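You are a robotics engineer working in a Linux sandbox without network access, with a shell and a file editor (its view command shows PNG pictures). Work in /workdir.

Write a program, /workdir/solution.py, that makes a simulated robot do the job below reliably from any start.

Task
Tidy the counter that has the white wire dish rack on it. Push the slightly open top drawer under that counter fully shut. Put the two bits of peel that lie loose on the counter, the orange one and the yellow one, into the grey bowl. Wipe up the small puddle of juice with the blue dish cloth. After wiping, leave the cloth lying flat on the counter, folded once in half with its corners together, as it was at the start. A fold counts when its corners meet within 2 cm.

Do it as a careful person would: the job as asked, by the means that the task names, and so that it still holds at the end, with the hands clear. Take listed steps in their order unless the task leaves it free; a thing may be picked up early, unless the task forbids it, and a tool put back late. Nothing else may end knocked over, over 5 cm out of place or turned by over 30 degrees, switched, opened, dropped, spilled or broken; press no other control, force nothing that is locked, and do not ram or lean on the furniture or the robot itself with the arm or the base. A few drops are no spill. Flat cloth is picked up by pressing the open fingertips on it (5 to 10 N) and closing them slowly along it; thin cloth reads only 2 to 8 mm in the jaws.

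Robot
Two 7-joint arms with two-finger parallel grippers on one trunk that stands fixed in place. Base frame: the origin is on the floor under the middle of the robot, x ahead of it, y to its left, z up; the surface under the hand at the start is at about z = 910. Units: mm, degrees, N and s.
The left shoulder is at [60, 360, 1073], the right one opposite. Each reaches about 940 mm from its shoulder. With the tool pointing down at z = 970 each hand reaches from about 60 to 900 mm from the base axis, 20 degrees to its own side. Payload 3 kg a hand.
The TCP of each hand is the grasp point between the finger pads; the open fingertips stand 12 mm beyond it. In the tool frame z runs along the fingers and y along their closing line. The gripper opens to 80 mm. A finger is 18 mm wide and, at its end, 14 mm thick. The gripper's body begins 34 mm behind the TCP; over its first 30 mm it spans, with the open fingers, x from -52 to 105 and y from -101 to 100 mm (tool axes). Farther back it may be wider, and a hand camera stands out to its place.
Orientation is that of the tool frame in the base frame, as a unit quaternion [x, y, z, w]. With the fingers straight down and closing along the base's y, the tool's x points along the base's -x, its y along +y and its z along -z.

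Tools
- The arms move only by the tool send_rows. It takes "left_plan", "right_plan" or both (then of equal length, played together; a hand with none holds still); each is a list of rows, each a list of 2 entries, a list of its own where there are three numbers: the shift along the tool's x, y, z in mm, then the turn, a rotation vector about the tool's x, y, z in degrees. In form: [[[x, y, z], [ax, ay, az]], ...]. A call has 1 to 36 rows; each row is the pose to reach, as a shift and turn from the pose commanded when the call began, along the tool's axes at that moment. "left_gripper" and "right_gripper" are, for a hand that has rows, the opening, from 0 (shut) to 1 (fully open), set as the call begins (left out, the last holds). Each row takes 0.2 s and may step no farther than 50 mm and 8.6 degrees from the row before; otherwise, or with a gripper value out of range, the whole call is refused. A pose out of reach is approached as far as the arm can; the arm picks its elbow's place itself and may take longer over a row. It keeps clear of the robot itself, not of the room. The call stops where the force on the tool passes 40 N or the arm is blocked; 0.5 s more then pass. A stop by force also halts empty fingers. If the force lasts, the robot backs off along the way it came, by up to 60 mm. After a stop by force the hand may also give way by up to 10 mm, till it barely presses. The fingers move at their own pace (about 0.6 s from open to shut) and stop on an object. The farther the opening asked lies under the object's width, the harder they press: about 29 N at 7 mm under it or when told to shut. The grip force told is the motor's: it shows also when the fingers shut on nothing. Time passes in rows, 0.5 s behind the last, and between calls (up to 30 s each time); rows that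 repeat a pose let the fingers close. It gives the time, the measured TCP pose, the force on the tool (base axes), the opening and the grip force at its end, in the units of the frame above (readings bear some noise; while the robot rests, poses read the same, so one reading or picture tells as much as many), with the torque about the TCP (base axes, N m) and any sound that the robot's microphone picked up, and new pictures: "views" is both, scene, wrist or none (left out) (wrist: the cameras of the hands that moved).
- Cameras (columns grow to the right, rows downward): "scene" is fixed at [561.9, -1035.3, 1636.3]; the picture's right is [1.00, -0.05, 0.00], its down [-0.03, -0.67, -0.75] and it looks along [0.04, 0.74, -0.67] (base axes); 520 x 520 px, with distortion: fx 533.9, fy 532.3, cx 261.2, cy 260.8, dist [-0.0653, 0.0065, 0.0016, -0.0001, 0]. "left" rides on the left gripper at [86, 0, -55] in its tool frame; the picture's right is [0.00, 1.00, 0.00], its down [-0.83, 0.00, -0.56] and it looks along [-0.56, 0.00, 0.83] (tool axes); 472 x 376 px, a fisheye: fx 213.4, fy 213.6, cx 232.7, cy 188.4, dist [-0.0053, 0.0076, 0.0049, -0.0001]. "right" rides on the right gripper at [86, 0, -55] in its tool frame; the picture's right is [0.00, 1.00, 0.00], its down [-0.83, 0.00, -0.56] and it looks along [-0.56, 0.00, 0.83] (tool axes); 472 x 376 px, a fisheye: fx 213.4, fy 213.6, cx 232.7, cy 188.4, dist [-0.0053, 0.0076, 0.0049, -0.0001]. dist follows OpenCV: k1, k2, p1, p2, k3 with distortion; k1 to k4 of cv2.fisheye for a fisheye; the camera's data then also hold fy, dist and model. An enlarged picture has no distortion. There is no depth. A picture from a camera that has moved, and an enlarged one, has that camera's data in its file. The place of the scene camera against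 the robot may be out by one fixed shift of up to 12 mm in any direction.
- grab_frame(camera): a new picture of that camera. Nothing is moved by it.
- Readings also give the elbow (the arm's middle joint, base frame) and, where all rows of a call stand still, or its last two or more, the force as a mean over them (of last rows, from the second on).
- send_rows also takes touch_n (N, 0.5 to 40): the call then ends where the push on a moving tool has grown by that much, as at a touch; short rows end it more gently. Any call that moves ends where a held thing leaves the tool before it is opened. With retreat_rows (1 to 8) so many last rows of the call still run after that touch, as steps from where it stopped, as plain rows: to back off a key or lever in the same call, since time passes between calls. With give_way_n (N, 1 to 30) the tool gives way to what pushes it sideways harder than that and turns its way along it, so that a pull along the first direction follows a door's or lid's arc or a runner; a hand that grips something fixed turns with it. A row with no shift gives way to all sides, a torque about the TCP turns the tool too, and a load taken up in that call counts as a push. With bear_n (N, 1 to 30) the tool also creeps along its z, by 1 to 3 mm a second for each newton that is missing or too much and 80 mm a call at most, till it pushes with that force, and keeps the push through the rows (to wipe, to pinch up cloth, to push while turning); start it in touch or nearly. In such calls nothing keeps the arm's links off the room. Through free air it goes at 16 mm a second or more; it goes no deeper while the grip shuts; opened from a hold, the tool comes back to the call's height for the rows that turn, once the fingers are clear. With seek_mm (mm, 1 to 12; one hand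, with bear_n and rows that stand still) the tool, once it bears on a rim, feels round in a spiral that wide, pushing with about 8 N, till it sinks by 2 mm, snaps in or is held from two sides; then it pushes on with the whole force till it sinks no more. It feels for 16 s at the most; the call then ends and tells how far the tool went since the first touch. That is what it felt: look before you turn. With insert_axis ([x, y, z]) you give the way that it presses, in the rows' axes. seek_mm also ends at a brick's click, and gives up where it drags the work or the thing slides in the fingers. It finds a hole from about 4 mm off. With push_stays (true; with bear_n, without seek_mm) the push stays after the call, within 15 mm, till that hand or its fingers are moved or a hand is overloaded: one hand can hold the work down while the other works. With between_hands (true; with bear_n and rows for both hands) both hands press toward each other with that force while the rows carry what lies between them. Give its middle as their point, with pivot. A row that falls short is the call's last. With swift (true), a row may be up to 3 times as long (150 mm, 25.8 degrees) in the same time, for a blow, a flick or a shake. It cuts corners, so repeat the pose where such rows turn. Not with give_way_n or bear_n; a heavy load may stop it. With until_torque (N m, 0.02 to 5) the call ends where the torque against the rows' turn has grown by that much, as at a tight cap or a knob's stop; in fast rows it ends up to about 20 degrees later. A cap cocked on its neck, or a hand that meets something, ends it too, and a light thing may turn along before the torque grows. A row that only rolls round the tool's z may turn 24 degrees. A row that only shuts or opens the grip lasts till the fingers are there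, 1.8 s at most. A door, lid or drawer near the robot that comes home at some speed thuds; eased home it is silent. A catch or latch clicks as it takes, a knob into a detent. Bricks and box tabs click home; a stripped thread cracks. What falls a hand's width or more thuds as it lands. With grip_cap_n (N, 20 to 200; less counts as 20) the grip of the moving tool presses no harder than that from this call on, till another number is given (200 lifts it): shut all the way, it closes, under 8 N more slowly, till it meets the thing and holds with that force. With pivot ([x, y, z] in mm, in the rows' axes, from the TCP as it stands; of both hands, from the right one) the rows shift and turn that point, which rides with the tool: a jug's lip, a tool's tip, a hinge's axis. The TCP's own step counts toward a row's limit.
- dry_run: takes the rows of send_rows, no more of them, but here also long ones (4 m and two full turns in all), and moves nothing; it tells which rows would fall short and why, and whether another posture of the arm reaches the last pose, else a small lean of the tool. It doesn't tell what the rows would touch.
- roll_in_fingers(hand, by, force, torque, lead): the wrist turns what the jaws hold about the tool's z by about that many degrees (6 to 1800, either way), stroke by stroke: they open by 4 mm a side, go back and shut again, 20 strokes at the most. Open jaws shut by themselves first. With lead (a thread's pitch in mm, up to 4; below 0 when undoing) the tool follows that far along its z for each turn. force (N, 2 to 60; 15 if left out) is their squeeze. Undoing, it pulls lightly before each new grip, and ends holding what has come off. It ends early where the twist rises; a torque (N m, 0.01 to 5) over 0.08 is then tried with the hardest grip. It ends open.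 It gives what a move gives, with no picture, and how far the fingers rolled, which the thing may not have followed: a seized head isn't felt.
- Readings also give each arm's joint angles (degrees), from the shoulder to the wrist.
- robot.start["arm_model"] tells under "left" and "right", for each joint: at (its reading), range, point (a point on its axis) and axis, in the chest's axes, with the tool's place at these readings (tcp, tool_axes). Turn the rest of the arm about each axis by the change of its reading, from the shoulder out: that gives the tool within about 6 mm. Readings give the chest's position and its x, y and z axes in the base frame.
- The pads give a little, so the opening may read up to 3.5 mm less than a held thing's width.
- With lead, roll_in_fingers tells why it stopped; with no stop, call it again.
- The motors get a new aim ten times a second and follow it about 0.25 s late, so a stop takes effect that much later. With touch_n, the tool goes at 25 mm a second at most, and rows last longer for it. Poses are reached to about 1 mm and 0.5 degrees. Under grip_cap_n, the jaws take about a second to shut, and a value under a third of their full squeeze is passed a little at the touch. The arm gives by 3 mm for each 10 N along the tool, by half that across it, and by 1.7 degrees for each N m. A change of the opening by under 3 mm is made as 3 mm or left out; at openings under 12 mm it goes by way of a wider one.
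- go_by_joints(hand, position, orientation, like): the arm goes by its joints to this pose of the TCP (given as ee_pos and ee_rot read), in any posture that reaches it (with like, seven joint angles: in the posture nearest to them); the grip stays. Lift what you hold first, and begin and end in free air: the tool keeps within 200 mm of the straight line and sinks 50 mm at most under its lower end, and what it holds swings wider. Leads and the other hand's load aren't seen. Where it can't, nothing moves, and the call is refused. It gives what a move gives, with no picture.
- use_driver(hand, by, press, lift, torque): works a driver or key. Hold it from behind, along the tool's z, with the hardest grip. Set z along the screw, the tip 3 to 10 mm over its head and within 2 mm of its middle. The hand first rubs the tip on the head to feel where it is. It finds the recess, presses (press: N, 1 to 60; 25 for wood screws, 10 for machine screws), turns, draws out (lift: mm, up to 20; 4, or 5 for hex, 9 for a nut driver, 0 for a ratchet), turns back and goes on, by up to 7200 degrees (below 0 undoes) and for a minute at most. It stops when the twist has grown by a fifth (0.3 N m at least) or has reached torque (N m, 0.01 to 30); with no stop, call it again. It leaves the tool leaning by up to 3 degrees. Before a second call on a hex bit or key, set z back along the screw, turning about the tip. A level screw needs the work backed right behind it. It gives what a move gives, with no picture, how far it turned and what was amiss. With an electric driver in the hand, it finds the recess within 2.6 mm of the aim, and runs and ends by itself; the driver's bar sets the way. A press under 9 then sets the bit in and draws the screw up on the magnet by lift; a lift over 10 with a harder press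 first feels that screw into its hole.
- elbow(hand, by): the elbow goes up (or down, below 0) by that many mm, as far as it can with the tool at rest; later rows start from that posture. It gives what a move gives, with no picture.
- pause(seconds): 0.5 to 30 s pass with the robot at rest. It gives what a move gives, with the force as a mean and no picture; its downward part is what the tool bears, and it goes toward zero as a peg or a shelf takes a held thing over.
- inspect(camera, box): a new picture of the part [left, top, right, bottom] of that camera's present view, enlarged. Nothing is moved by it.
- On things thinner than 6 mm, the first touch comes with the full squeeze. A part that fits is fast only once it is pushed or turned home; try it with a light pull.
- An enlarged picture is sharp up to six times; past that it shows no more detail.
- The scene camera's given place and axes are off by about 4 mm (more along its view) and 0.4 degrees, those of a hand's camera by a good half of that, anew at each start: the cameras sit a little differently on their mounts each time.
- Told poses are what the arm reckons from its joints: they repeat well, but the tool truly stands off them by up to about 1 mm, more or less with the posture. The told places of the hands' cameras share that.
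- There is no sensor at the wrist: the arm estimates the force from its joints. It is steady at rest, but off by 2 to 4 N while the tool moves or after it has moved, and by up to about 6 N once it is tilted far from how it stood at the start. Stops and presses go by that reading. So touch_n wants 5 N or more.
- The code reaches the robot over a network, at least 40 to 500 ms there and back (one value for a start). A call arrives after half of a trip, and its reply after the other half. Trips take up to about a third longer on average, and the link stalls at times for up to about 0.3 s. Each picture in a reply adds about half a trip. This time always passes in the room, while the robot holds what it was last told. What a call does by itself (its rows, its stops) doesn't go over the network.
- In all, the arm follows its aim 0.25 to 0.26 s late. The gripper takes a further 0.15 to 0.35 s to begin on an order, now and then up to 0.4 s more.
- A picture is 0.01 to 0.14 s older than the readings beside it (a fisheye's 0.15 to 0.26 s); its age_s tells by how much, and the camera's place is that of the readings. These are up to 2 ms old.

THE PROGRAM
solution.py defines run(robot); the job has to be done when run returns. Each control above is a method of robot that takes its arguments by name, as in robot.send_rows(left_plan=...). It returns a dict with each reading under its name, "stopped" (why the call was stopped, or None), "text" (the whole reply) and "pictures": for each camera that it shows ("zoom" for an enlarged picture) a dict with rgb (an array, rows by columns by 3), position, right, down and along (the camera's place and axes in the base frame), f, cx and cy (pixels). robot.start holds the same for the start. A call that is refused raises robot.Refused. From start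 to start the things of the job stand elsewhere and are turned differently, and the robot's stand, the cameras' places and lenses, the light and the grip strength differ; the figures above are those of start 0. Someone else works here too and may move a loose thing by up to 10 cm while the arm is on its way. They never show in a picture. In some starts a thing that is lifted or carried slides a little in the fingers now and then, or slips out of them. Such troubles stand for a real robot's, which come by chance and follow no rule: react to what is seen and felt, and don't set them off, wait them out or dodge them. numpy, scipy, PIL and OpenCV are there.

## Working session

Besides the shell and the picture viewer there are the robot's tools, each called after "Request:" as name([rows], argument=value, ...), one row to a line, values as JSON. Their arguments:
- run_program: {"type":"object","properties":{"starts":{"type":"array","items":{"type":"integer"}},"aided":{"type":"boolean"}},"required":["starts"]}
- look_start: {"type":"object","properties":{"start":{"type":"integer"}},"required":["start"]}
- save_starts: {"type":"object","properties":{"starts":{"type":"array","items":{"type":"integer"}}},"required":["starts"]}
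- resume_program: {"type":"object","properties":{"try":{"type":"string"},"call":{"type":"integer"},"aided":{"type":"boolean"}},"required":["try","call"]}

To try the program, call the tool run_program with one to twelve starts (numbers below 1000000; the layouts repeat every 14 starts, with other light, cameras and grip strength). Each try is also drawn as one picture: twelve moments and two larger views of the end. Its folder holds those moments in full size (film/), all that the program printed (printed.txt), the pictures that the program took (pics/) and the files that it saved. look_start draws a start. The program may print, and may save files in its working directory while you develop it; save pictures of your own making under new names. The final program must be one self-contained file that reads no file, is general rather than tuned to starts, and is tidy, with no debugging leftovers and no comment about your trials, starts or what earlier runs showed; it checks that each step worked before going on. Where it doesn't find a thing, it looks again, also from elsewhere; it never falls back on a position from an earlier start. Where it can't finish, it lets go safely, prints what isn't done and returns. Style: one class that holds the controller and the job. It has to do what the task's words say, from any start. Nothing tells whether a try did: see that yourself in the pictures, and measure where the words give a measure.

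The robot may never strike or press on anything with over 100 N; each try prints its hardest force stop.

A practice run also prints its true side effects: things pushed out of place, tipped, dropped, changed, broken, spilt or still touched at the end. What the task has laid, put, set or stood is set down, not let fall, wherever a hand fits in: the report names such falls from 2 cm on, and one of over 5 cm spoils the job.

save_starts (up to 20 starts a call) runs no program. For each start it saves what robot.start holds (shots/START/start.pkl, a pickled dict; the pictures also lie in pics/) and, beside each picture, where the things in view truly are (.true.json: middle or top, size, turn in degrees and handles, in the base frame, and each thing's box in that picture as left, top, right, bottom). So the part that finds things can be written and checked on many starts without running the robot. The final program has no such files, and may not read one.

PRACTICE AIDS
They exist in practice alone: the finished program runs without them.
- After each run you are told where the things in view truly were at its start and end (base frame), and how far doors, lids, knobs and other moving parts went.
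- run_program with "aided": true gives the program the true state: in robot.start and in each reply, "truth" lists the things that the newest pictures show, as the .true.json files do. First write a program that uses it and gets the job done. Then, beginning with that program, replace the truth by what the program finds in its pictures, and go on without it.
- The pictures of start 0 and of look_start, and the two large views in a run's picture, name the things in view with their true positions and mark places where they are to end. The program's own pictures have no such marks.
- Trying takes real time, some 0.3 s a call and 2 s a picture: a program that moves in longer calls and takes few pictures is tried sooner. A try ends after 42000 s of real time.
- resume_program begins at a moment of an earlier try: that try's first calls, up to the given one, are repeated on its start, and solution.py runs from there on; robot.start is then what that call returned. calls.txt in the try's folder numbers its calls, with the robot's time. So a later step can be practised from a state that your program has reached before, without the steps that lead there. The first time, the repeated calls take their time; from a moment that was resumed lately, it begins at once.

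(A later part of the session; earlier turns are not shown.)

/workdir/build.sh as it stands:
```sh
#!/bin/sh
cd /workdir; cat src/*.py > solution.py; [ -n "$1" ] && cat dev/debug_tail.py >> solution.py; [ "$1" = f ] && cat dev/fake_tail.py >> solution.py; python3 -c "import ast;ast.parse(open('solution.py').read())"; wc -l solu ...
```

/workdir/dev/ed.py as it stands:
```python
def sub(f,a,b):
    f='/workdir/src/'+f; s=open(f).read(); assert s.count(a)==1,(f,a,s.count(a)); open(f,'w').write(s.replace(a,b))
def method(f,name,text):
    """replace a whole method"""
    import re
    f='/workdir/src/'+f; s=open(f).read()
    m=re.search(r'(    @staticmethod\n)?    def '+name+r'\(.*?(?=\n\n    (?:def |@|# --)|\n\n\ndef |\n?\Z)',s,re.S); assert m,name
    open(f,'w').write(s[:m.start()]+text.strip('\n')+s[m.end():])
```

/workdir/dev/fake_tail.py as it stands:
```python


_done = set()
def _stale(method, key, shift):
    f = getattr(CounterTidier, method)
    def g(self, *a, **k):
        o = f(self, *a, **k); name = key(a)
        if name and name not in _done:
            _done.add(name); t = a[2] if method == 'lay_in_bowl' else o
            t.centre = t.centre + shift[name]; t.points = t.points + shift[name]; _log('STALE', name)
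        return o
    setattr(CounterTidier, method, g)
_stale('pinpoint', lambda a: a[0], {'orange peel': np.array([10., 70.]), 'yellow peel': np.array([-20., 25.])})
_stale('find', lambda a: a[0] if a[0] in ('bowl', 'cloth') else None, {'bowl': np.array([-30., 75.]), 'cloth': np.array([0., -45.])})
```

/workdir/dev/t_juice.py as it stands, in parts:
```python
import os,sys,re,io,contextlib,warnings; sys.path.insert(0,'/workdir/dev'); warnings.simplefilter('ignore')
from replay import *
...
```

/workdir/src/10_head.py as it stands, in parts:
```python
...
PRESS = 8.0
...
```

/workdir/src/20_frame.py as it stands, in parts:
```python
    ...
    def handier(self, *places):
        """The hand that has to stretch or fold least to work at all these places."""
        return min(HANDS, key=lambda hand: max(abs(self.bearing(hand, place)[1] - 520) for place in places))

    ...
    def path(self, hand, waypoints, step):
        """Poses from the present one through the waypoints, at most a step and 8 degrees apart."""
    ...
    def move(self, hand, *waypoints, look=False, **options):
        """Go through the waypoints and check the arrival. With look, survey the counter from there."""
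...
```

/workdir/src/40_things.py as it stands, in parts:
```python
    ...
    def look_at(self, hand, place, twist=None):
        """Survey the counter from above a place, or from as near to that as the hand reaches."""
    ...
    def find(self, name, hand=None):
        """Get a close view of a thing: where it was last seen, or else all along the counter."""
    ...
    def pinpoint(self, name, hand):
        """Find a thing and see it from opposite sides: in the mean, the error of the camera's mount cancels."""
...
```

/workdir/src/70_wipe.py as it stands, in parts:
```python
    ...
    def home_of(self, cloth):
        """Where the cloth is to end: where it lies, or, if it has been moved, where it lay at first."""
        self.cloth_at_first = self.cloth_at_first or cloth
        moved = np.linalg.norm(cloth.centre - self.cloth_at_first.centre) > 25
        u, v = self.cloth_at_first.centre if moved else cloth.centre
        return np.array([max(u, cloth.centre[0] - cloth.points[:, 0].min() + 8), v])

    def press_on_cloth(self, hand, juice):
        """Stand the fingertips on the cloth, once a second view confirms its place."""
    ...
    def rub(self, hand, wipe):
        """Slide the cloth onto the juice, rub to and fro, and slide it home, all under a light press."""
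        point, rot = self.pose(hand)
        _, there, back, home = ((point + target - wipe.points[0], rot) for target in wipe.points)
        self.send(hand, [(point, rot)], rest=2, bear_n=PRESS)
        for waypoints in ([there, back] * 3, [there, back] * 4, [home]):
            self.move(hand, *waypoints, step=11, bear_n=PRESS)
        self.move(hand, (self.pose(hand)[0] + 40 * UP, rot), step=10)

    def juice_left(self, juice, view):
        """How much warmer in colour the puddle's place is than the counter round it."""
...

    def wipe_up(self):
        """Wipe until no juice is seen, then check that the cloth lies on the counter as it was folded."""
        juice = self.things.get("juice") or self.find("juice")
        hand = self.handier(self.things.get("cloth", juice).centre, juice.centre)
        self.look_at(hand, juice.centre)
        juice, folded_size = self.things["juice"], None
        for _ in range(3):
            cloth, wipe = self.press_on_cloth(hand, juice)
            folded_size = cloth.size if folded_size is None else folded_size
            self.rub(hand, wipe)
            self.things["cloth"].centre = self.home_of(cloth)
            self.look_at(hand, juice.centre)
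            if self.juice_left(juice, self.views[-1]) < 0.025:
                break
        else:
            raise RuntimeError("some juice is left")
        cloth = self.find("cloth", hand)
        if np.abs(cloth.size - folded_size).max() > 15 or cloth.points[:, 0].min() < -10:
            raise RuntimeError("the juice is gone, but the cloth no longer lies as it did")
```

Request:
run_program(starts=[111,108])

```text
start 111: the program ran to its end; ended at 136 s after 47 calls; force stops 0; side effects: none; picture: runs/012_start111/film.png
truly, at the start (base frame, mm): towel cabinet top drawer middle [763.0, 26.0, 761.0], slid to 60.0 (shut 0.0, open 400.0); orange peel middle [761.0, -252.0, 922.0], turned 37.0 degrees; scrap bowl top [650.0, -456.0, 920.0], turned 16.0 degrees; lemon rind middle [642.0, -267.0, 922.0], turned 128.0 degrees; dish cloth middle [710.0, 51.0, 921.0], its own corners [[599.0, 106.0, 918.0], [599.0, 102.0, 925.0], [819.0, 100.0, 924.0], [819.0, 104.0, 918.0]], 52% lying open; sink counter top [895.0, -265.0, 915.0], turned -90.0 degrees; scrap bowl middle [650.0, -456.0, 938.0], turned 16.0 degrees; potato peel middle [650.0, -456.0, 927.0], turned 16.0 degrees
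truly, at the end (base frame, mm): towel cabinet top drawer middle [763.0, 26.0, 761.0], slid to 60.0 (shut 0.0, open 400.0); orange peel middle [761.0, -252.0, 922.0], turned 37.0 degrees; scrap bowl top [650.0, -456.0, 920.0], turned 16.0 degrees; lemon rind middle [642.0, -267.0, 922.0], turned 128.0 degrees; dish cloth middle [712.0, 38.0, 921.0], its own corners [[602.0, 94.0, 918.0], [603.0, 90.0, 925.0], [822.0, 84.0, 924.0], [822.0, 89.0, 918.0]], 52% lying open; sink counter top [895.0, -265.0, 915.0], turned -90.0 degrees; dish rack middle [990.0, -40.0, 978.0], turned -90.0 degrees; dish towel middle [840.0, 28.0, 733.0], its own corners [[628.0, 103.0, 733.0], [629.0, 100.0, 735.0], [1048.0, 99.0, 735.0], [1049.0, 100.0, 733.0]], 52% lying open; scrap bowl middle [650.0, -456.0, 938.0], turned 16.0 degrees; potato peel middle [650.0, -456.0, 927.0], turned 16.0 degrees; cutlery cabinet top drawer middle [823.0, -413.0, 761.0], slid to 0.0 (shut 0.0, open 400.0)
truly, parts that move: towel cabinet top drawer slides from 0 (shut) to 400 (open) mm: 60 at the start, 60 to 60 on the way, 60 at the end; cutlery cabinet top drawer slides from 0 (shut) to 400 (open) mm: 0 at the start, 0 to 0 on the way, 0 at the end; towel cabinet second drawer slides from 0 (shut) to 400 (open) mm: 0 at the start, 0 to 0 on the way, 0 at the end
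right 1 0 0.06 view 6
right 3 0 0.004 view 9
right 4 0 0.002 view 12
right 7 0 0.002 view 15
right 5 -50 0.002 view 18

start 108: the program ran to its end; ended at 141 s after 47 calls; force stops 0; side effects: none; picture: runs/012_start108/film.png
truly, at the start (base frame, mm): towel cabinet top drawer middle [763.0, 76.0, 761.0], slid to 60.0 (shut 0.0, open 400.0); orange peel middle [637.0, -226.0, 922.0], turned 119.0 degrees; scrap bowl top [820.0, -410.0, 920.0], turned -109.0 degrees; lemon rind middle [767.0, -289.0, 922.0], turned 113.0 degrees; dish cloth middle [710.0, 101.0, 921.0], its own corners [[599.0, 156.0, 918.0], [599.0, 152.0, 925.0], [819.0, 150.0, 924.0], [819.0, 154.0, 918.0]], 52% lying open; sink counter top [895.0, -215.0, 915.0], turned -90.0 degrees
truly, at the end (base frame, mm): towel cabinet top drawer middle [763.0, 76.0, 761.0], slid to 60.0 (shut 0.0, open 400.0); orange peel middle [637.0, -226.0, 922.0], turned 119.0 degrees; scrap bowl top [820.0, -410.0, 920.0], turned -109.0 degrees; lemon rind middle [767.0, -289.0, 922.0], turned 113.0 degrees; dish cloth middle [704.0, 92.0, 921.0], its own corners [[594.0, 148.0, 918.0], [595.0, 144.0, 925.0], [814.0, 137.0, 924.0], [814.0, 142.0, 918.0]], 53% lying open; sink counter top [895.0, -215.0, 915.0], turned -90.0 degrees; dish rack middle [990.0, 10.0, 978.0], turned -90.0 degrees; dish towel middle [840.0, 78.0, 733.0], its own corners [[628.0, 153.0, 733.0], [629.0, 150.0, 735.0], [1048.0, 149.0, 735.0], [1049.0, 150.0, 733.0]], 52% lying open; mug middle [704.0, -620.0, 963.0], turned -150.0 degrees; scrap bowl middle [820.0, -410.0, 938.0], turned -109.0 degrees; potato peel middle [820.0, -410.0, 927.0], turned -109.0 degrees
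truly, parts that move: towel cabinet top drawer slides from 0 (shut) to 400 (open) mm: 60 at the start, 60 to 60 on the way, 60 at the end; cutlery cabinet top drawer slides from 0 (shut) to 400 (open) mm: 0 at the start, 0 to 0 on the way, 0 at the end; towel cabinet second drawer slides from 0 (shut) to 400 (open) mm: 0 at the start, 0 to 0 on the way, 0 at the end
left 1 0 0.057 view 6
left 3 0 0.0 view 9
left 4 0 -0.0 view 12
left 7 0 -0.0 view 15
left 5 -50 0.0 view 18
```

```bash
cd /workdir && cat > /tmp/e.py <<'E'
import sys; sys.path.insert(0,'/workdir/dev')
from ed import *
sub('70_wipe.py','''        for waypoints in ([there, back] * 3, [there, back] * 4, [home]):
            self.move(hand, *waypoints, step=11, bear_n=PRESS)
''','''        for waypoints in ([there, back] * 2, [there, back] * 2, [home]):
            self.move(hand, *waypoints, step=11, bear_n=PRESS)
''')
method('70_wipe.py','wipe_up','''    def wipe_up(self):
        """Wipe until no juice is seen, then check that the cloth lies on the counter as it was folded.

        A first wipe can leave a film too thin to see, so there are at least two.
        """
        juice = self.things.get("juice") or self.find("juice")
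        hand = self.handier(self.things.get("cloth", juice).centre, juice.centre)
        self.look_at(hand, juice.centre)
        juice, folded = self.things["juice"], None
        for wipes in range(1, 6):
            cloth, wipe = self.press_on_cloth(hand, juice)
            folded = folded or cloth
            self.rub(hand, wipe)
            self.things["cloth"].centre = self.home_of(cloth)
            self.look_at(hand, juice.centre)
            if self.juice_left(juice, self.views[-1]) < 0.012 and wipes > 1:
                break
        else:
            raise RuntimeError("some juice is left")
        cloth = self.find("cloth", hand)
        if np.abs(cloth.size - folded.size).max() > 15 or cloth.points[:, 0].min() < -10:
            raise RuntimeError("the juice is gone, but the cloth no longer lies as it did")
''')
E
python3 /tmp/e.py; ./build.sh d; cat > dev/brief.sh <<'E'
#!/bin/sh
for d in /workdir/runs/$1_*; do echo "== ${d##*/}"; grep -E "^(pinpoint|plan_|juice_left|!!)|grip_ca" $d/trace.txt | sed -E 's/.*grip_ca.* w ([0-9.]+) .*/w\1/; s/plan_//; s/crowd /c/; s/ cost.*//; s/pinpoint.*/P/; s/ yaw//; s/ tilt /\//; s/ c0.00//; s/juice_left //' | tr '\n' ';'; echo; done
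E
chmod +x dev/brief.sh
```

```text
1094 solution.py
```

Request:
run_program(starts=[140,141,142,143,145,146,148,149,150,151])

```text
start 140: the program ran to its end; ended at 205 s after 63 calls; force stops 0; side effects: none; picture: runs/013_start140/film.png
truly, at the start (base frame, mm): towel cabinet top drawer middle [763.0, 126.0, 761.0], slid to 60.0 (shut 0.0, open 400.0); orange peel middle [683.0, -196.0, 922.0], turned -168.0 degrees; scrap bowl top [656.0, -346.0, 920.0], turned 24.0 degrees; lemon rind middle [630.0, -122.0, 922.0], turned 179.0 degrees; dish cloth middle [710.0, 151.0, 921.0], its own corners [[599.0, 206.0, 918.0], [599.0, 202.0, 925.0], [819.0, 200.0, 924.0], [819.0, 204.0, 918.0]], 52% lying open; sink counter top [895.0, -165.0, 915.0], turned -90.0 degrees; scrap bowl middle [656.0, -346.0, 938.0], turned 24.0 degrees; potato peel middle [656.0, -346.0, 927.0], turned 24.0 degrees
truly, at the end (base frame, mm): towel cabinet top drawer middle [823.0, 126.0, 761.0], slid to -0.0 (shut 0.0, open 400.0); orange peel middle [675.0, -361.0, 930.0], turned -142.0 degrees; scrap bowl top [657.0, -346.0, 920.0], turned 25.0 degrees; lemon rind middle [666.0, -323.0, 932.0], turned -178.0 degrees; dish cloth middle [709.0, 144.0, 921.0], its own corners [[598.0, 202.0, 918.0], [599.0, 198.0, 925.0], [818.0, 189.0, 924.0], [818.0, 194.0, 918.0]], 52% lying open; sink counter top [895.0, -165.0, 915.0], turned -90.0 degrees; scrap bowl middle [657.0, -346.0, 938.0], turned 25.0 degrees; potato peel middle [655.0, -344.0, 927.0], turned 24.0 degrees; mug middle [704.0, -570.0, 963.0], turned -150.0 degrees
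truly, parts that move: towel cabinet top drawer slides from 0 (shut) to 400 (open) mm: 60 at the start, -0 to 60 on the way, -0 at the end; towel cabinet second drawer slides from 0 (shut) to 400 (open) mm: 0 at the start, 0 to 0 on the way, 0 at the end; towel cabinet third drawer slides from 0 (shut) to 400 (open) mm: 0 at the start, 0 to 0 on the way, 0 at the end; cutlery cabinet top drawer slides from 0 (shut) to 400 (open) mm: 0 at the start, 0 to 0 on the way, 0 at the end; cutlery cabinet second drawer slides from 0 (shut) to 400 (open) mm: 0 at the start, 0 to 0 on the way, 0 at the end
13 stopped in row 30 (right hand): the force on the tool changed by as mu heard: thud
The counter is tidy.

start 141: the program ran to its end; ended at 193 s after 59 calls; force stops 0; side effects: none; picture: runs/013_start141/film.png
truly, at the start (base frame, mm): towel cabinet top drawer middle [763.0, 76.0, 761.0], slid to 60.0 (shut 0.0, open 400.0); orange peel middle [641.0, -207.0, 922.0], turned -136.0 degrees; scrap bowl top [761.0, -374.0, 920.0], turned 85.0 degrees; lemon rind middle [633.0, -303.0, 922.0], turned -140.0 degrees; dish cloth middle [710.0, 101.0, 921.0], its own corners [[599.0, 156.0, 918.0], [599.0, 152.0, 925.0], [819.0, 150.0, 924.0], [819.0, 154.0, 918.0]], 52% lying open; sink counter top [895.0, -215.0, 915.0], turned -90.0 degrees; scrap bowl middle [761.0, -374.0, 938.0], turned 85.0 degrees; potato peel middle [761.0, -374.0, 927.0], turned 85.0 degrees
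truly, at the end (base frame, mm): towel cabinet top drawer middle [823.0, 76.0, 761.0], slid to 0.0 (shut 0.0, open 400.0); orange peel middle [782.0, -384.0, 929.0], turned -115.0 degrees; scrap bowl top [761.0, -374.0, 920.0], turned 84.0 degrees; lemon rind middle [768.0, -344.0, 932.0], turned 156.0 degrees; dish cloth middle [709.0, 96.0, 921.0], its own corners [[599.0, 152.0, 918.0], [599.0, 148.0, 925.0], [819.0, 142.0, 924.0], [819.0, 146.0, 918.0]], 53% lying open; sink counter top [895.0, -215.0, 915.0], turned -90.0 degrees; mug middle [704.0, -619.0, 963.0], turned -150.0 degrees; scrap bowl middle [761.0, -374.0, 938.0], turned 84.0 degrees; potato peel middle [758.0, -373.0, 927.0], turned 82.0 degrees
truly, parts that move: towel cabinet top drawer slides from 0 (shut) to 400 (open) mm: 60 at the start, -0 to 60 on the way, 0 at the end; towel cabinet second drawer slides from 0 (shut) to 400 (open) mm: 0 at the start, 0 to 0 on the way, 0 at the end; towel cabinet third drawer slides from 0 (shut) to 400 (open) mm: 0 at the start, 0 to 0 on the way, 0 at the end; cutlery cabinet top drawer slides from 0 (shut) to 400 (open) mm: 0 at the start, 0 to 0 on the way, 0 at the end; cutlery cabinet second drawer slides from 0 (shut) to 400 (open) mm: 0 at the start, 0 to 0 on the way, 0 at the end
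9 stopped in row 22 (right hand): the force on the tool changed by as mu heard: thud
The counter is tidy.

start 142: the program ran to its end; ended at 201 s after 64 calls; force stops 0; side effects: none; picture: runs/013_start142/film.png
truly, at the start (base frame, mm): towel cabinet top drawer middle [763.0, 26.0, 761.0], slid to 60.0 (shut 0.0, open 400.0); orange peel middle [721.0, -196.0, 922.0], turned 74.0 degrees; scrap bowl top [694.0, -440.0, 920.0], turned -90.0 degrees; lemon rind middle [635.0, -41.0, 922.0], turned 145.0 degrees; dish cloth middle [710.0, 51.0, 921.0], its own corners [[599.0, 106.0, 918.0], [599.0, 102.0, 925.0], [819.0, 100.0, 924.0], [819.0, 104.0, 918.0]], 52% lying open; sink counter top [895.0, -265.0, 915.0], turned -90.0 degrees; scrap bowl middle [694.0, -440.0, 938.0], turned -90.0 degrees; potato peel middle [694.0, -440.0, 927.0], turned -90.0 degrees
truly, at the end (base frame, mm): towel cabinet top drawer middle [823.0, 26.0, 761.0], slid to 0.0 (shut 0.0, open 400.0); orange peel middle [712.0, -450.0, 927.0], turned 62.0 degrees; scrap bowl top [694.0, -440.0, 920.0], turned -90.0 degrees; lemon rind middle [699.0, -417.0, 927.0], turned -48.0 degrees; dish cloth middle [711.0, 46.0, 921.0], its own corners [[600.0, 103.0, 918.0], [601.0, 99.0, 925.0], [820.0, 92.0, 924.0], [820.0, 97.0, 918.0]], 52% lying open; sink counter top [895.0, -265.0, 915.0], turned -90.0 degrees; potato peel middle [684.0, -440.0, 927.0], turned -84.0 degrees; scrap bowl middle [694.0, -440.0, 938.0], turned -90.0 degrees; mug middle [704.0, -669.0, 963.0], turned -150.0 degrees
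truly, parts that move: towel cabinet top drawer slides from 0 (shut) to 400 (open) mm: 60 at the start, -0 to 60 on the way, 0 at the end; towel cabinet second drawer slides from 0 (shut) to 400 (open) mm: 0 at the start, 0 to 0 on the way, 0 at the end; towel cabinet third drawer slides from 0 (shut) to 400 (open) mm: 0 at the start, 0 to 0 on the way, 0 at the end; cutlery cabinet top drawer slides from 0 (shut) to 400 (open) mm: 0 at the start, 0 to 0 on the way, 0 at the end; cutlery cabinet second drawer slides from 0 (shut) to 400 (open) mm: 0 at the start, 0 to 0 on the way, 0 at the end
8 stopped in row 27 (right hand): the force on the tool changed by as mu heard: thud
!! pick_up the fingers missed the yellow peel
The counter is tidy.

start 143: the program ran to its end; ended at 187 s after 58 calls; force stops 0; side effects: none; picture: runs/013_start143/film.png
truly, at the start (base frame, mm): towel cabinet top drawer middle [763.0, 26.0, 761.0], slid to 60.0 (shut 0.0, open 400.0); orange peel middle [765.0, -215.0, 922.0], turned -97.0 degrees; scrap bowl top [678.0, -458.0, 920.0], turned -14.0 degrees; lemon rind middle [666.0, -194.0, 922.0], turned 52.0 degrees; dish cloth middle [710.0, 51.0, 921.0], its own corners [[599.0, 106.0, 918.0], [599.0, 102.0, 925.0], [819.0, 100.0, 924.0], [819.0, 104.0, 918.0]], 52% lying open; sink counter top [895.0, -265.0, 915.0], turned -90.0 degrees; scrap bowl middle [678.0, -458.0, 938.0], turned -14.0 degrees; potato peel middle [678.0, -458.0, 927.0], turned -14.0 degrees
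truly, at the end (base frame, mm): towel cabinet top drawer middle [823.0, 26.0, 761.0], slid to 0.0 (shut 0.0, open 400.0); orange peel middle [704.0, -460.0, 932.0], turned -93.0 degrees; scrap bowl top [680.0, -457.0, 920.0], turned -13.0 degrees; lemon rind middle [682.0, -476.0, 933.0], turned -29.0 degrees; dish cloth middle [710.0, 45.0, 921.0], its own corners [[599.0, 101.0, 918.0], [600.0, 97.0, 925.0], [819.0, 92.0, 924.0], [819.0, 96.0, 918.0]], 51% lying open; sink counter top [895.0, -265.0, 915.0], turned -90.0 degrees; scrap bowl middle [680.0, -457.0, 938.0], turned -13.0 degrees; potato peel middle [680.0, -453.0, 927.0], turned -16.0 degrees; mug middle [704.0, -669.0, 963.0], turned -150.0 degrees
truly, parts that move: towel cabinet top drawer slides from 0 (shut) to 400 (open) mm: 60 at the start, -0 to 60 on the way, 0 at the end; towel cabinet second drawer slides from 0 (shut) to 400 (open) mm: 0 at the start, 0 to 0 on the way, 0 at the end; towel cabinet third drawer slides from 0 (shut) to 400 (open) mm: 0 at the start, 0 to 0 on the way, 0 at the end; cutlery cabinet top drawer slides from 0 (shut) to 400 (open) mm: 0 at the start, 0 to 0 on the way, 0 at the end; cutlery cabinet second drawer slides from 0 (shut) to 400 (open) mm: 0 at the start, 0 to 0 on the way, 0 at the end; dishwasher power button slides from 0 (shut) to 2 (open) mm: -0 at the start, -0 to -0 on the way, -0 at the end
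9 stopped in row 25 (right hand): the force on the tool changed by as mu heard: thud
The counter is tidy.

start 145: the program ran to its end; ended at 195 s after 59 calls; force stops 0; side effects: none; picture: runs/013_start145/film.png
truly, at the start (base frame, mm): towel cabinet top drawer middle [763.0, 76.0, 761.0], slid to 60.0 (shut 0.0, open 400.0); orange peel middle [622.0, -67.0, 922.0], turned 173.0 degrees; scrap bowl top [739.0, -323.0, 920.0], turned 12.0 degrees; lemon rind middle [686.0, -168.0, 922.0], turned 71.0 degrees; dish cloth middle [710.0, 101.0, 921.0], its own corners [[599.0, 156.0, 918.0], [599.0, 152.0, 925.0], [819.0, 150.0, 924.0], [819.0, 154.0, 918.0]], 52% lying open; sink counter top [895.0, -215.0, 915.0], turned -90.0 degrees; scrap bowl middle [739.0, -323.0, 938.0], turned 12.0 degrees; potato peel middle [739.0, -323.0, 927.0], turned 12.0 degrees
truly, at the end (base frame, mm): towel cabinet top drawer middle [823.0, 76.0, 761.0], slid to -0.0 (shut 0.0, open 400.0); orange peel middle [744.0, -342.0, 931.0], turned -170.0 degrees; scrap bowl top [739.0, -323.0, 920.0], turned 12.0 degrees; lemon rind middle [724.0, -303.0, 931.0], turned 49.0 degrees; dish cloth middle [709.0, 96.0, 921.0], its own corners [[599.0, 152.0, 918.0], [599.0, 148.0, 925.0], [819.0, 142.0, 924.0], [819.0, 146.0, 918.0]], 53% lying open; sink counter top [895.0, -215.0, 915.0], turned -90.0 degrees; mug middle [704.0, -620.0, 963.0], turned -150.0 degrees; scrap bowl middle [739.0, -323.0, 938.0], turned 12.0 degrees; potato peel middle [739.0, -320.0, 927.0], turned 14.0 degrees
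truly, parts that move: towel cabinet top drawer slides from 0 (shut) to 400 (open) mm: 60 at the start, -0 to 60 on the way, -0 at the end; towel cabinet second drawer slides from 0 (shut) to 400 (open) mm: 0 at the start, 0 to 0 on the way, 0 at the end; towel cabinet third drawer slides from 0 (shut) to 400 (open) mm: 0 at the start, 0 to 0 on the way, 0 at the end; cutlery cabinet top drawer slides from 0 (shut) to 400 (open) mm: 0 at the start, 0 to 0 on the way, 0 at the end; cutlery cabinet second drawer slides from 0 (shut) to 400 (open) mm: 0 at the start, 0 to 0 on the way, 0 at the end
9 stopped in row 24 (right hand): the force on the tool changed by as mu heard: thud
The counter is tidy.

start 146: the program ran to its end; ended at 196 s after 58 calls; force stops 0; side effects: none; picture: runs/013_start146/film.png
truly, at the start (base frame, mm): towel cabinet top drawer middle [629.0, -450.0, 761.0], slid to 60.0 (shut 0.0, open 400.0); orange peel middle [419.0, -494.0, 922.0], turned -93.0 degrees; scrap bowl top [216.0, -820.0, 920.0], turned 132.0 degrees; lemon rind middle [276.0, -725.0, 922.0], turned 79.0 degrees; dish cloth middle [609.0, -395.0, 921.0], its own corners [[569.0, -278.0, 918.0], [567.0, -281.0, 925.0], [721.0, -438.0, 924.0], [724.0, -435.0, 918.0]], 52% lying open; sink counter top [516.0, -750.0, 915.0], turned -135.0 degrees; scrap bowl middle [216.0, -820.0, 938.0], turned 132.0 degrees; potato peel middle [216.0, -820.0, 927.0], turned 132.0 degrees
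truly, at the end (base frame, mm): towel cabinet top drawer middle [671.0, -493.0, 761.0], slid to 0.0 (shut 0.0, open 400.0); orange peel middle [237.0, -820.0, 931.0], turned 125.0 degrees; scrap bowl top [216.0, -820.0, 920.0], turned 132.0 degrees; lemon rind middle [198.0, -833.0, 932.0], turned 104.0 degrees; dish cloth middle [606.0, -399.0, 921.0], its own corners [[568.0, -280.0, 918.0], [566.0, -284.0, 925.0], [716.0, -444.0, 924.0], [719.0, -440.0, 918.0]], 52% lying open; sink counter top [516.0, -750.0, 915.0], turned -135.0 degrees
truly, parts that move: towel cabinet top drawer slides from 0 (shut) to 400 (open) mm: 60 at the start, -0 to 60 on the way, 0 at the end; towel cabinet second drawer slides from 0 (shut) to 400 (open) mm: 0 at the start, 0 to 0 on the way, 0 at the end; towel cabinet third drawer slides from 0 (shut) to 400 (open) mm: 0 at the start, 0 to 0 on the way, 0 at the end; cutlery cabinet top drawer slides from 0 (shut) to 400 (open) mm: 0 at the start, 0 to 0 on the way, 0 at the end; dishwasher power button slides from 0 (shut) to 2 (open) mm: -0 at the start, -0 to -0 on the way, -0 at the end; cutlery cabinet second drawer slides from 0 (shut) to 400 (open) mm: 0 at the start, 0 to 0 on the way, 0 at the end; dishwasher program dial turns from 0 (shut) to 240 (open) degrees: 0 at the start, 0 to 0 on the way, 0 at the end
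9 stopped in row 25 (right hand): the force on the tool changed by as mu heard: thud
The counter is tidy.

start 148: the program ran to its end; ended at 184 s after 58 calls; force stops 0; side effects: none; picture: runs/013_start148/film.png
truly, at the start (base frame, mm): towel cabinet top drawer middle [763.0, 76.0, 761.0], slid to 60.0 (shut 0.0, open 400.0); orange peel middle [642.0, -2.0, 922.0], turned 154.0 degrees; scrap bowl top [675.0, -344.0, 920.0], turned -111.0 degrees; lemon rind middle [871.0, -318.0, 922.0], turned -58.0 degrees; dish cloth middle [710.0, 101.0, 921.0], its own corners [[599.0, 156.0, 918.0], [599.0, 152.0, 925.0], [819.0, 150.0, 924.0], [819.0, 154.0, 918.0]], 52% lying open; sink counter top [895.0, -215.0, 915.0], turned -90.0 degrees; scrap bowl middle [675.0, -344.0, 938.0], turned -111.0 degrees; potato peel middle [675.0, -344.0, 927.0], turned -111.0 degrees
truly, at the end (base frame, mm): towel cabinet top drawer middle [823.0, 76.0, 761.0], slid to -0.0 (shut 0.0, open 400.0); orange peel middle [696.0, -337.0, 931.0], turned 117.0 degrees; scrap bowl top [676.0, -345.0, 920.0], turned -111.0 degrees; lemon rind middle [663.0, -366.0, 932.0], turned -13.0 degrees; dish cloth middle [709.0, 95.0, 921.0], its own corners [[599.0, 153.0, 918.0], [599.0, 149.0, 925.0], [819.0, 140.0, 924.0], [819.0, 145.0, 918.0]], 53% lying open; sink counter top [895.0, -215.0, 915.0], turned -90.0 degrees; scrap bowl middle [676.0, -345.0, 938.0], turned -111.0 degrees; potato peel middle [673.0, -345.0, 927.0], turned -111.0 degrees; mug middle [704.0, -620.0, 963.0], turned -150.0 degrees
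truly, parts that move: towel cabinet top drawer slides from 0 (shut) to 400 (open) mm: 60 at the start, -0 to 60 on the way, -0 at the end; towel cabinet second drawer slides from 0 (shut) to 400 (open) mm: 0 at the start, 0 to 0 on the way, 0 at the end; towel cabinet third drawer slides from 0 (shut) to 400 (open) mm: 0 at the start, 0 to 0 on the way, 0 at the end; cutlery cabinet top drawer slides from 0 (shut) to 400 (open) mm: 0 at the start, 0 to 0 on the way, 0 at the end; cutlery cabinet second drawer slides from 0 (shut) to 400 (open) mm: 0 at the start, 0 to 0 on the way, 0 at the end; hand soap pump slides from 0 (shut) to 16 (open) mm: -0 at the start, -0 to -0 on the way, -0 at the end
8 stopped in row 26 (right hand): the force on the tool changed by as mu heard: thud
The counter is tidy.

start 149: the program ran to its end; ended at 143 s after 43 calls; force stops 0; side effects: none; picture: runs/013_start149/film.png
truly, at the start (base frame, mm): towel cabinet top drawer middle [763.0, 76.0, 761.0], slid to 60.0 (shut 0.0, open 400.0); orange peel middle [674.0, -345.0, 922.0], turned 102.0 degrees; scrap bowl top [808.0, -472.0, 920.0], turned 91.0 degrees; lemon rind middle [646.0, -56.0, 922.0], turned -79.0 degrees; dish cloth middle [710.0, 101.0, 921.0], its own corners [[599.0, 156.0, 918.0], [599.0, 152.0, 925.0], [819.0, 150.0, 924.0], [819.0, 154.0, 918.0]], 52% lying open; sink counter top [895.0, -215.0, 915.0], turned -90.0 degrees; scrap bowl middle [808.0, -472.0, 938.0], turned 91.0 degrees; mug middle [704.0, -619.0, 963.0], turned -150.0 degrees
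truly, at the end (base frame, mm): towel cabinet top drawer middle [823.0, 76.0, 761.0], slid to 0.0 (shut 0.0, open 400.0); orange peel middle [829.0, -471.0, 927.0], turned 104.0 degrees; scrap bowl top [808.0, -472.0, 920.0], turned 91.0 degrees; lemon rind middle [805.0, -448.0, 932.0], turned -154.0 degrees; dish cloth middle [710.0, 101.0, 921.0], its own corners [[599.0, 156.0, 918.0], [599.0, 152.0, 925.0], [819.0, 150.0, 924.0], [819.0, 154.0, 918.0]], 52% lying open; sink counter top [895.0, -215.0, 915.0], turned -90.0 degrees; mug middle [704.0, -619.0, 963.0], turned -150.0 degrees
truly, parts that move: towel cabinet top drawer slides from 0 (shut) to 400 (open) mm: 60 at the start, -0 to 60 on the way, 0 at the end; towel cabinet second drawer slides from 0 (shut) to 400 (open) mm: 0 at the start, 0 to 0 on the way, 0 at the end; towel cabinet third drawer slides from 0 (shut) to 400 (open) mm: 0 at the start, 0 to 0 on the way, 0 at the end; cutlery cabinet top drawer slides from 0 (shut) to 400 (open) mm: 0 at the start, 0 to 0 on the way, 0 at the end; cutlery cabinet second drawer slides from 0 (shut) to 400 (open) mm: 0 at the start, 0 to 0 on the way, 0 at the end; dishwasher power button slides from 0 (shut) to 2 (open) mm: -0 at the start, -0 to -0 on the way, -0 at the end; dishwasher program dial turns from 0 (shut) to 240 (open) degrees: 0 at the start, 0 to 0 on the way, 0 at the end
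9 stopped in row 26 (right hand): the force on the tool changed by as mu heard: thud
Not done: wiping up the juice (the cloth was not found).

start 150: the program ran to its end; ended at 210 s after 72 calls; force stops 0; side effects: none; picture: runs/013_start150/film.png
truly, at the start (base frame, mm): towel cabinet top drawer middle [763.0, 76.0, 761.0], slid to 60.0 (shut 0.0, open 400.0); orange peel middle [637.0, -226.0, 922.0], turned 119.0 degrees; scrap bowl top [820.0, -410.0, 920.0], turned -109.0 degrees; lemon rind middle [767.0, -289.0, 922.0], turned 113.0 degrees; dish cloth middle [710.0, 101.0, 921.0], its own corners [[599.0, 156.0, 918.0], [599.0, 152.0, 925.0], [819.0, 150.0, 924.0], [819.0, 154.0, 918.0]], 52% lying open; sink counter top [895.0, -215.0, 915.0], turned -90.0 degrees; scrap bowl middle [820.0, -410.0, 938.0], turned -109.0 degrees
truly, at the end (base frame, mm): towel cabinet top drawer middle [823.0, 76.0, 761.0], slid to 0.0 (shut 0.0, open 400.0); orange peel middle [840.0, -402.0, 931.0], turned 121.0 degrees; scrap bowl top [820.0, -410.0, 920.0], turned -109.0 degrees; lemon rind middle [825.0, -429.0, 931.0], turned 2.0 degrees; dish cloth middle [708.0, 96.0, 921.0], its own corners [[598.0, 153.0, 918.0], [599.0, 149.0, 925.0], [818.0, 143.0, 924.0], [818.0, 147.0, 918.0]], 53% lying open; sink counter top [895.0, -215.0, 915.0], turned -90.0 degrees; mug middle [704.0, -620.0, 963.0], turned -150.0 degrees
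truly, parts that move: towel cabinet top drawer slides from 0 (shut) to 400 (open) mm: 60 at the start, 0 to 60 on the way, 0 at the end; towel cabinet second drawer slides from 0 (shut) to 400 (open) mm: 0 at the start, 0 to 0 on the way, 0 at the end; towel cabinet third drawer slides from 0 (shut) to 400 (open) mm: 0 at the start, 0 to 0 on the way, 0 at the end; cutlery cabinet top drawer slides from 0 (shut) to 400 (open) mm: 0 at the start, 0 to 0 on the way, 0 at the end; cutlery cabinet second drawer slides from 0 (shut) to 400 (open) mm: 0 at the start, 0 to 0 on the way, 0 at the end; dishwasher power button slides from 0 (shut) to 2 (open) mm: -0 at the start, -0 to -0 on the way, -0 at the end
14 stopped in row 28 (right hand): the force on the tool changed by as mu heard: thud
38 stopped in row 7 (right hand): the held thing left the tool; the comma
!! lay_in_bowl the right hand was stopped: stopped in row 7 (right hand): the held thing left the tool; the commanded pose is now the measured one
The counter is tidy.

start 151: the program ran to its end; ended at 206 s after 59 calls; force stops 0; side effects: none; picture: runs/013_start151/film.png
truly, at the start (base frame, mm): towel cabinet top drawer middle [763.0, 176.0, 761.0], slid to 60.0 (shut 0.0, open 400.0); orange peel middle [827.0, -140.0, 922.0], turned -67.0 degrees; scrap bowl top [731.0, -341.0, 920.0], turned -87.0 degrees; lemon rind middle [641.0, 64.0, 922.0], turned -168.0 degrees; dish cloth middle [710.0, 201.0, 921.0], its own corners [[599.0, 256.0, 918.0], [599.0, 252.0, 925.0], [819.0, 250.0, 924.0], [819.0, 254.0, 918.0]], 52% lying open; sink counter top [895.0, -115.0, 915.0], turned -90.0 degrees
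truly, at the end (base frame, mm): towel cabinet top drawer middle [823.0, 176.0, 761.0], slid to 0.0 (shut 0.0, open 400.0); orange peel middle [751.0, -336.0, 931.0], turned -76.0 degrees; scrap bowl top [731.0, -341.0, 920.0], turned -87.0 degrees; lemon rind middle [717.0, -361.0, 932.0], turned 159.0 degrees; dish cloth middle [709.0, 197.0, 921.0], its own corners [[598.0, 253.0, 918.0], [598.0, 249.0, 925.0], [818.0, 245.0, 924.0], [818.0, 249.0, 918.0]], 53% lying open; sink counter top [895.0, -115.0, 915.0], turned -90.0 degrees; mug middle [704.0, -519.0, 963.0], turned -150.0 degrees; scrap bowl middle [731.0, -341.0, 938.0], turned -87.0 degrees; potato peel middle [730.0, -341.0, 927.0], turned -86.0 degrees
truly, parts that move: towel cabinet top drawer slides from 0 (shut) to 400 (open) mm: 60 at the start, 0 to 60 on the way, 0 at the end; towel cabinet second drawer slides from 0 (shut) to 400 (open) mm: 0 at the start, 0 to 0 on the way, 0 at the end; towel cabinet third drawer slides from 0 (shut) to 400 (open) mm: 0 at the start, 0 to 0 on the way, 0 at the end; cutlery cabinet top drawer slides from 0 (shut) to 400 (open) mm: 0 at the start, 0 to 0 on the way, 0 at the end; cutlery cabinet second drawer slides from 0 (shut) to 400 (open) mm: 0 at the start, 0 to 0 on the way, 0 at the end; dishwasher power button slides from 0 (shut) to 2 (open) mm: -0 at the start, -0 to -0 on the way, -0 at the end; dishwasher program dial turns from 0 (shut) to 240 (open) degrees: 0 at the start, 0 to 0 on the way, 0 at the end
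9 stopped in row 22 (right hand): the force on the tool changed by as mu heard: thud
The counter is tidy.
```

```bash
cd /workdir && ls && wc -l src/*.py && cat src/10_head.py src/20_frame.py
```

```text
build.sh
dev
pics
runs
shots
solution.py
src
start0
view
   80 src/10_head.py
  178 src/20_frame.py
  182 src/30_pictures.py
  220 src/40_things.py
  105 src/50_drawer.py
  152 src/60_peels.py
  100 src/70_wipe.py
   31 src/80_job.py
 1048 total
"""Tidy the counter: shut the drawer, put the peels into the bowl, wipe up the juice.

The hands' cameras first find the counter's front edge. From then on all places are in the
counter frame (u, v, h), in mm: u runs from that edge into the counter, v along the edge and
h up from the counter's top. Angles are in degrees. One hand works while the other is parked.
"""
import itertools
from types import SimpleNamespace

import cv2
import numpy as np
from scipy import ndimage
from scipy.spatial.transform import Rotation

HANDS = ("left", "right")
PEELS = ("orange peel", "yellow peel")
UP = np.array([0.0, 0.0, 1.0])
INWARD = np.array([1.0, 0.0, 0.0])
FINGERS_DOWN = Rotation.from_quat([0, 1, 0, 0])
MOST_ROWS = 36

# The gripper; its parts are boxes (x, y and z ranges) in the tool frame.
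FULL_OPENING = 80.0
FINGERTIP = 12.0
HAND_PARTS = (
    ((-23, 23), (-101, 101), (-60, -34)),
    ((-32, 32), (-101, 101), (-125, -70)),
    ((-52, -25), (-16, 16), (-96, -52)),
    ((70, 105), (-16, 16), (-80, -42)),
    ((-50, 50), (-50, 50), (-310, -130)),
)

# Sizes of the room and its things.
NOMINAL_TOP = 910.0
COUNTER_DEPTH = 480.0
CUPBOARD_U, CUPBOARD_H = 300.0, 450.0
TALL_THING = 135.0
FLAT_THING = 14.0
CLOTH_HEIGHT = 7.0
BOWL_RADIUS, BOWL_HEIGHT = 63.5, 46.0
KNOB_STANDS_OUT = 21.0

# The map of the counter's top: its corner, its size and the side of a cell.
MAP_CORNER, MAP_SIZE, MAP_CELL = np.array([-90.0, -900.0]), np.array([630.0, 1800.0]), 3.0

# Heights of the TCP. At LOOK_H, up to LOOK_U, the hand clears both the things and the cupboards.
LOOK_U, LOOK_H = 190.0, 160.0
HOVER_H = 110.0
CARRY_H = 68.0
CLOSE_H = 50.0
RELEASE_H = 36.0

# Where the hand stands in front of the counter to look at the drawers and to turn level.
FRONT_U, FRONT_H = -190.0, 190.0
PUSH_TILT = 75.0
PUSH_FORCES = (16, 26, 36)
PUSH_POSTURE = (45, 45, 10, 115, -125, 70, -110)

# How hard the fingertips press on the cloth, in N.
PRESS = 8.0

# The most crowding (see CounterTidier.crowding) that a pose of the hand may have.
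TOO_CROWDED = 0.55


class CounterTidier:
    """The controller of both arms, and the job. A step that can't go on raises RuntimeError."""

    def __init__(self, robot):
        self.robot = robot
        self.state = robot.start
        self.origin = np.array([0.0, 0.0, NOMINAL_TOP])
        self.frame = Rotation.identity()
        self.span = (0.0, 0.0)
        self.top_felt = False
        self.parked = set()
        self.holding = None
        self.views = []
        self.things = {}
        self.cloth_at_first = None

    # ------------------------------------------------------------------ frames and reach

    def to_base(self, point):
        return self.origin + self.frame.apply(np.array(point, float))

    def from_base(self, point):
        return self.frame.inv().apply(np.array(point, float) - self.origin)

    def pose(self, hand):
        rot = self.frame.inv() * Rotation.from_quat(self.state[f"{hand}_ee_rot"])
        return self.from_base(self.state[f"{hand}_ee_pos"]), rot

    def opening(self, hand):
        return self.state[f"{hand}_grip_width"]

    @staticmethod
    def heading(angle):
        return np.array([np.cos(np.radians(angle)), np.sin(np.radians(angle))])

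    @staticmethod
    def upright(yaw, tilt=0.0):
        """Fingers down, the camera looking towards yaw; tilt swings the fingers that way too."""
        return Rotation.from_euler("yz", [-tilt, yaw], degrees=True) * FINGERS_DOWN

    @staticmethod
    def yaw_of(rot):
        gaze = rot.apply([-1.0, 0.0, 0.0])
        return np.degrees(np.arctan2(gaze[1], gaze[0]))

    def shoulder(self, hand):
        point = self.robot.start["arm_model"][hand]["point"][0]
        return self.from_base(self.state["chest position"] + point @ np.array(self.state["chest axes"]))

    def bearing(self, hand, place):
        """Direction and distance from a shoulder to a place, seen from above."""
        way = place[:2] - self.shoulder(hand)[:2]
        return np.degrees(np.arctan2(way[1], way[0])), np.linalg.norm(way)

    def handier(self, *places):
        """The hand that has to stretch or fold least to work at all these places."""
        return min(HANDS, key=lambda hand: max(abs(self.bearing(hand, place)[1] - 520) for place in places))

    def arm(self, hand, angles):
        """TCP, tool axes, joint places and joint axes at these joint angles, in the chest's axes."""
        model = self.robot.start["arm_model"][hand]
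        turn, shift, places, axes = np.eye(3), np.zeros(3), [], []
        for point, axis, change in zip(np.array(model["point"]), np.array(model["axis"]), angles - model["at"]):
            places.append(turn @ point + shift)
            axes.append(turn @ axis)
            joint = cv2.Rodrigues(axis * np.radians(change))[0]
            turn, shift = turn @ joint, shift + turn @ (point - joint @ point)
        return turn @ model["tcp"] + shift, turn @ np.transpose(model["tool_axes"]), np.array(places), np.array(axes)

    def posture(self, hand, point, rot, seed):
        """Joint angles near the seed for a pose and how far they stay from their limits (0: out of reach)."""
        chest = np.array(self.state["chest axes"])
        goal = chest @ (self.to_base(point) - self.state["chest position"])
        goal_axes = chest @ (self.frame * rot).as_matrix()
        low, high = np.transpose(self.robot.start["arm_model"][hand]["range"])
        angles = np.array(seed, float)
        for _ in range(30):
            tcp, tool_axes, places, axes = self.arm(hand, angles)
            error = np.append((goal - tcp) / 300, cv2.Rodrigues(goal_axes @ tool_axes.T)[0])
            size = np.linalg.norm(error)
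            if size < 0.002:
                return angles, min(np.min(angles - low), np.min(high - angles))
            jacobian = np.vstack([np.cross(axes, tcp - places).T / 300, axes.T])
            change = jacobian.T @ np.linalg.solve(jacobian @ jacobian.T + 0.003 * np.eye(6), error * min(1, 0.4 / size))
            angles = np.clip(angles + np.degrees(change), low, high)
        return angles, 0.0

    def reaches(self, hand, rot, *points):
        """Whether an arm, elbow up, reaches these points with some length and joint travel to spare."""
        for point in points:
            direction, _ = self.bearing(hand, point)
            farther = point + np.append(12 * self.heading(direction), 0)
            if self.posture(hand, farther, rot, self.elbow_up(hand, point, rot))[1] < 8:
                return False
        return True

    def elbow_up(self, hand, point, rot):
        """Rough joint angles of the usual posture for a pose with the fingers down."""
        direction, distance = self.bearing(hand, point)
        twist = (direction - self.yaw_of(rot) + 180) % 360 - 180
        side = 1 if hand == "right" else -1
        swing = side * (direction + self.frame.as_euler("xyz", degrees=True)[2])
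        return np.array([swing, (distance - 520) / 8, 0, 190 - distance / 6, 0, 90, side * twist])

    # ------------------------------------------------------------------ moving

    def path(self, hand, waypoints, step):
        """Poses from the present one through the waypoints, at most a step and 8 degrees apart."""
        point, rot = self.pose(hand)
        poses = []
        for goal, goal_rot in waypoints:
            shift, turn = goal - point, (rot.inv() * goal_rot).as_rotvec(degrees=True)
            count = int(max(np.linalg.norm(shift) / step, np.linalg.norm(turn) / 8)) + 1
            poses += [(point + part * shift, rot * Rotation.from_rotvec(part * turn, degrees=True))
                      for part in np.arange(1, count + 1) / count]
            point, rot = np.array(goal, float), goal_rot
        return poses

    def rows(self, hand, poses):
        point, rot = self.pose(hand)
        return [[rot.inv().apply(goal - point).tolist(), (rot.inv() * goal_rot).as_rotvec(degrees=True).tolist()]
                for goal, goal_rot in poses]

    def send(self, hand, waypoints, step=40.0, rest=0, opening=None, **options):
        """Play the waypoints, then rest for so many rows. Returns why the hand stopped short, or None."""
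        self.parked.discard(hand)
        poses = self.path(hand, waypoints, step)
        poses += poses[-1:] * rest
        if opening is not None:
            options[f"{hand}_gripper"] = min(opening / FULL_OPENING, 1.0)
        for first in range(0, len(poses), MOST_ROWS):
            plan = self.rows(hand, poses[first:first + MOST_ROWS])
            self.state = self.robot.send_rows(**{f"{hand}_plan": plan}, **options)
            if self.state["stopped"]:
                break
        return self.state["stopped"]

    def move(self, hand, *waypoints, look=False, **options):
        """Go through the waypoints and check the arrival. With look, survey the counter from there."""
        if look:
            options.update(views="wrist", rest=1)
        for remaining in (waypoints, waypoints[-1:]):
            stopped = self.send(hand, remaining, **options)
            if stopped:
                raise RuntimeError(f"the {hand} hand was stopped: {stopped}")
            if np.linalg.norm(self.pose(hand)[0] - waypoints[-1][0]) < 8:
                break
        else:
            raise RuntimeError(f"the {hand} hand fell short of its aim")
        if look:
            self.views.append(self.read_view(hand))
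            self.survey(self.views[-1])

    def lower(self, hand, place, lowest, expected):
        """Lower the hand over a place till it touches something. Returns whether it got below the expected height.

        The force reading drifts, so after a stop above that height the hand feels again.
        """
        for _ in range(3):
            point, rot = self.pose(hand)
            self.send(hand, [(np.append(place, h), rot) for h in (point[2] - 3, lowest)], step=3.5, touch_n=5.5)
            height = self.pose(hand)[0][2]
            if height < expected or height > point[2] - 2:
                break
        return height < expected

    def move_by_joints(self, hand, point, rot, like):
        self.parked.discard(hand)
        self.state = self.robot.go_by_joints(hand=hand, position=self.to_base(point).tolist(),
                                             orientation=(self.frame * rot).as_quat().tolist(), like=like.tolist())
        if self.state["stopped"]:
            raise RuntimeError(f"the {hand} arm could not change its posture ({self.state['stopped']})")

    def way_up(self, hand):
        """Waypoints that lift a hand to where it can travel freely."""
        point, rot = self.pose(hand)
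        waypoints = [(np.append(point[:2], HOVER_H), rot)] if point[2] < HOVER_H else []
        if point[2] < LOOK_H - 10:
            waypoints.append((np.array([min(point[0], LOOK_U), point[1], LOOK_H]), rot))
        return waypoints

    def park(self, hand):
        """Put a hand, open, high in front of its own shoulder and out of the other arm's way."""
        if hand not in self.parked:
            yaw = (15 if hand == "left" else -15) - self.frame.as_euler("xyz", degrees=True)[2]
            point = np.append(self.shoulder(hand)[:2] + 350 * self.heading(yaw), 260.0)
            if self.way_up(hand):
                self.move(hand, *self.way_up(hand))
            self.move(hand, (point, self.upright(yaw)), step=48, opening=FULL_OPENING)
            self.parked.add(hand)

    def make_way_for(self, hand):
        self.park("left" if hand == "right" else "right")
```

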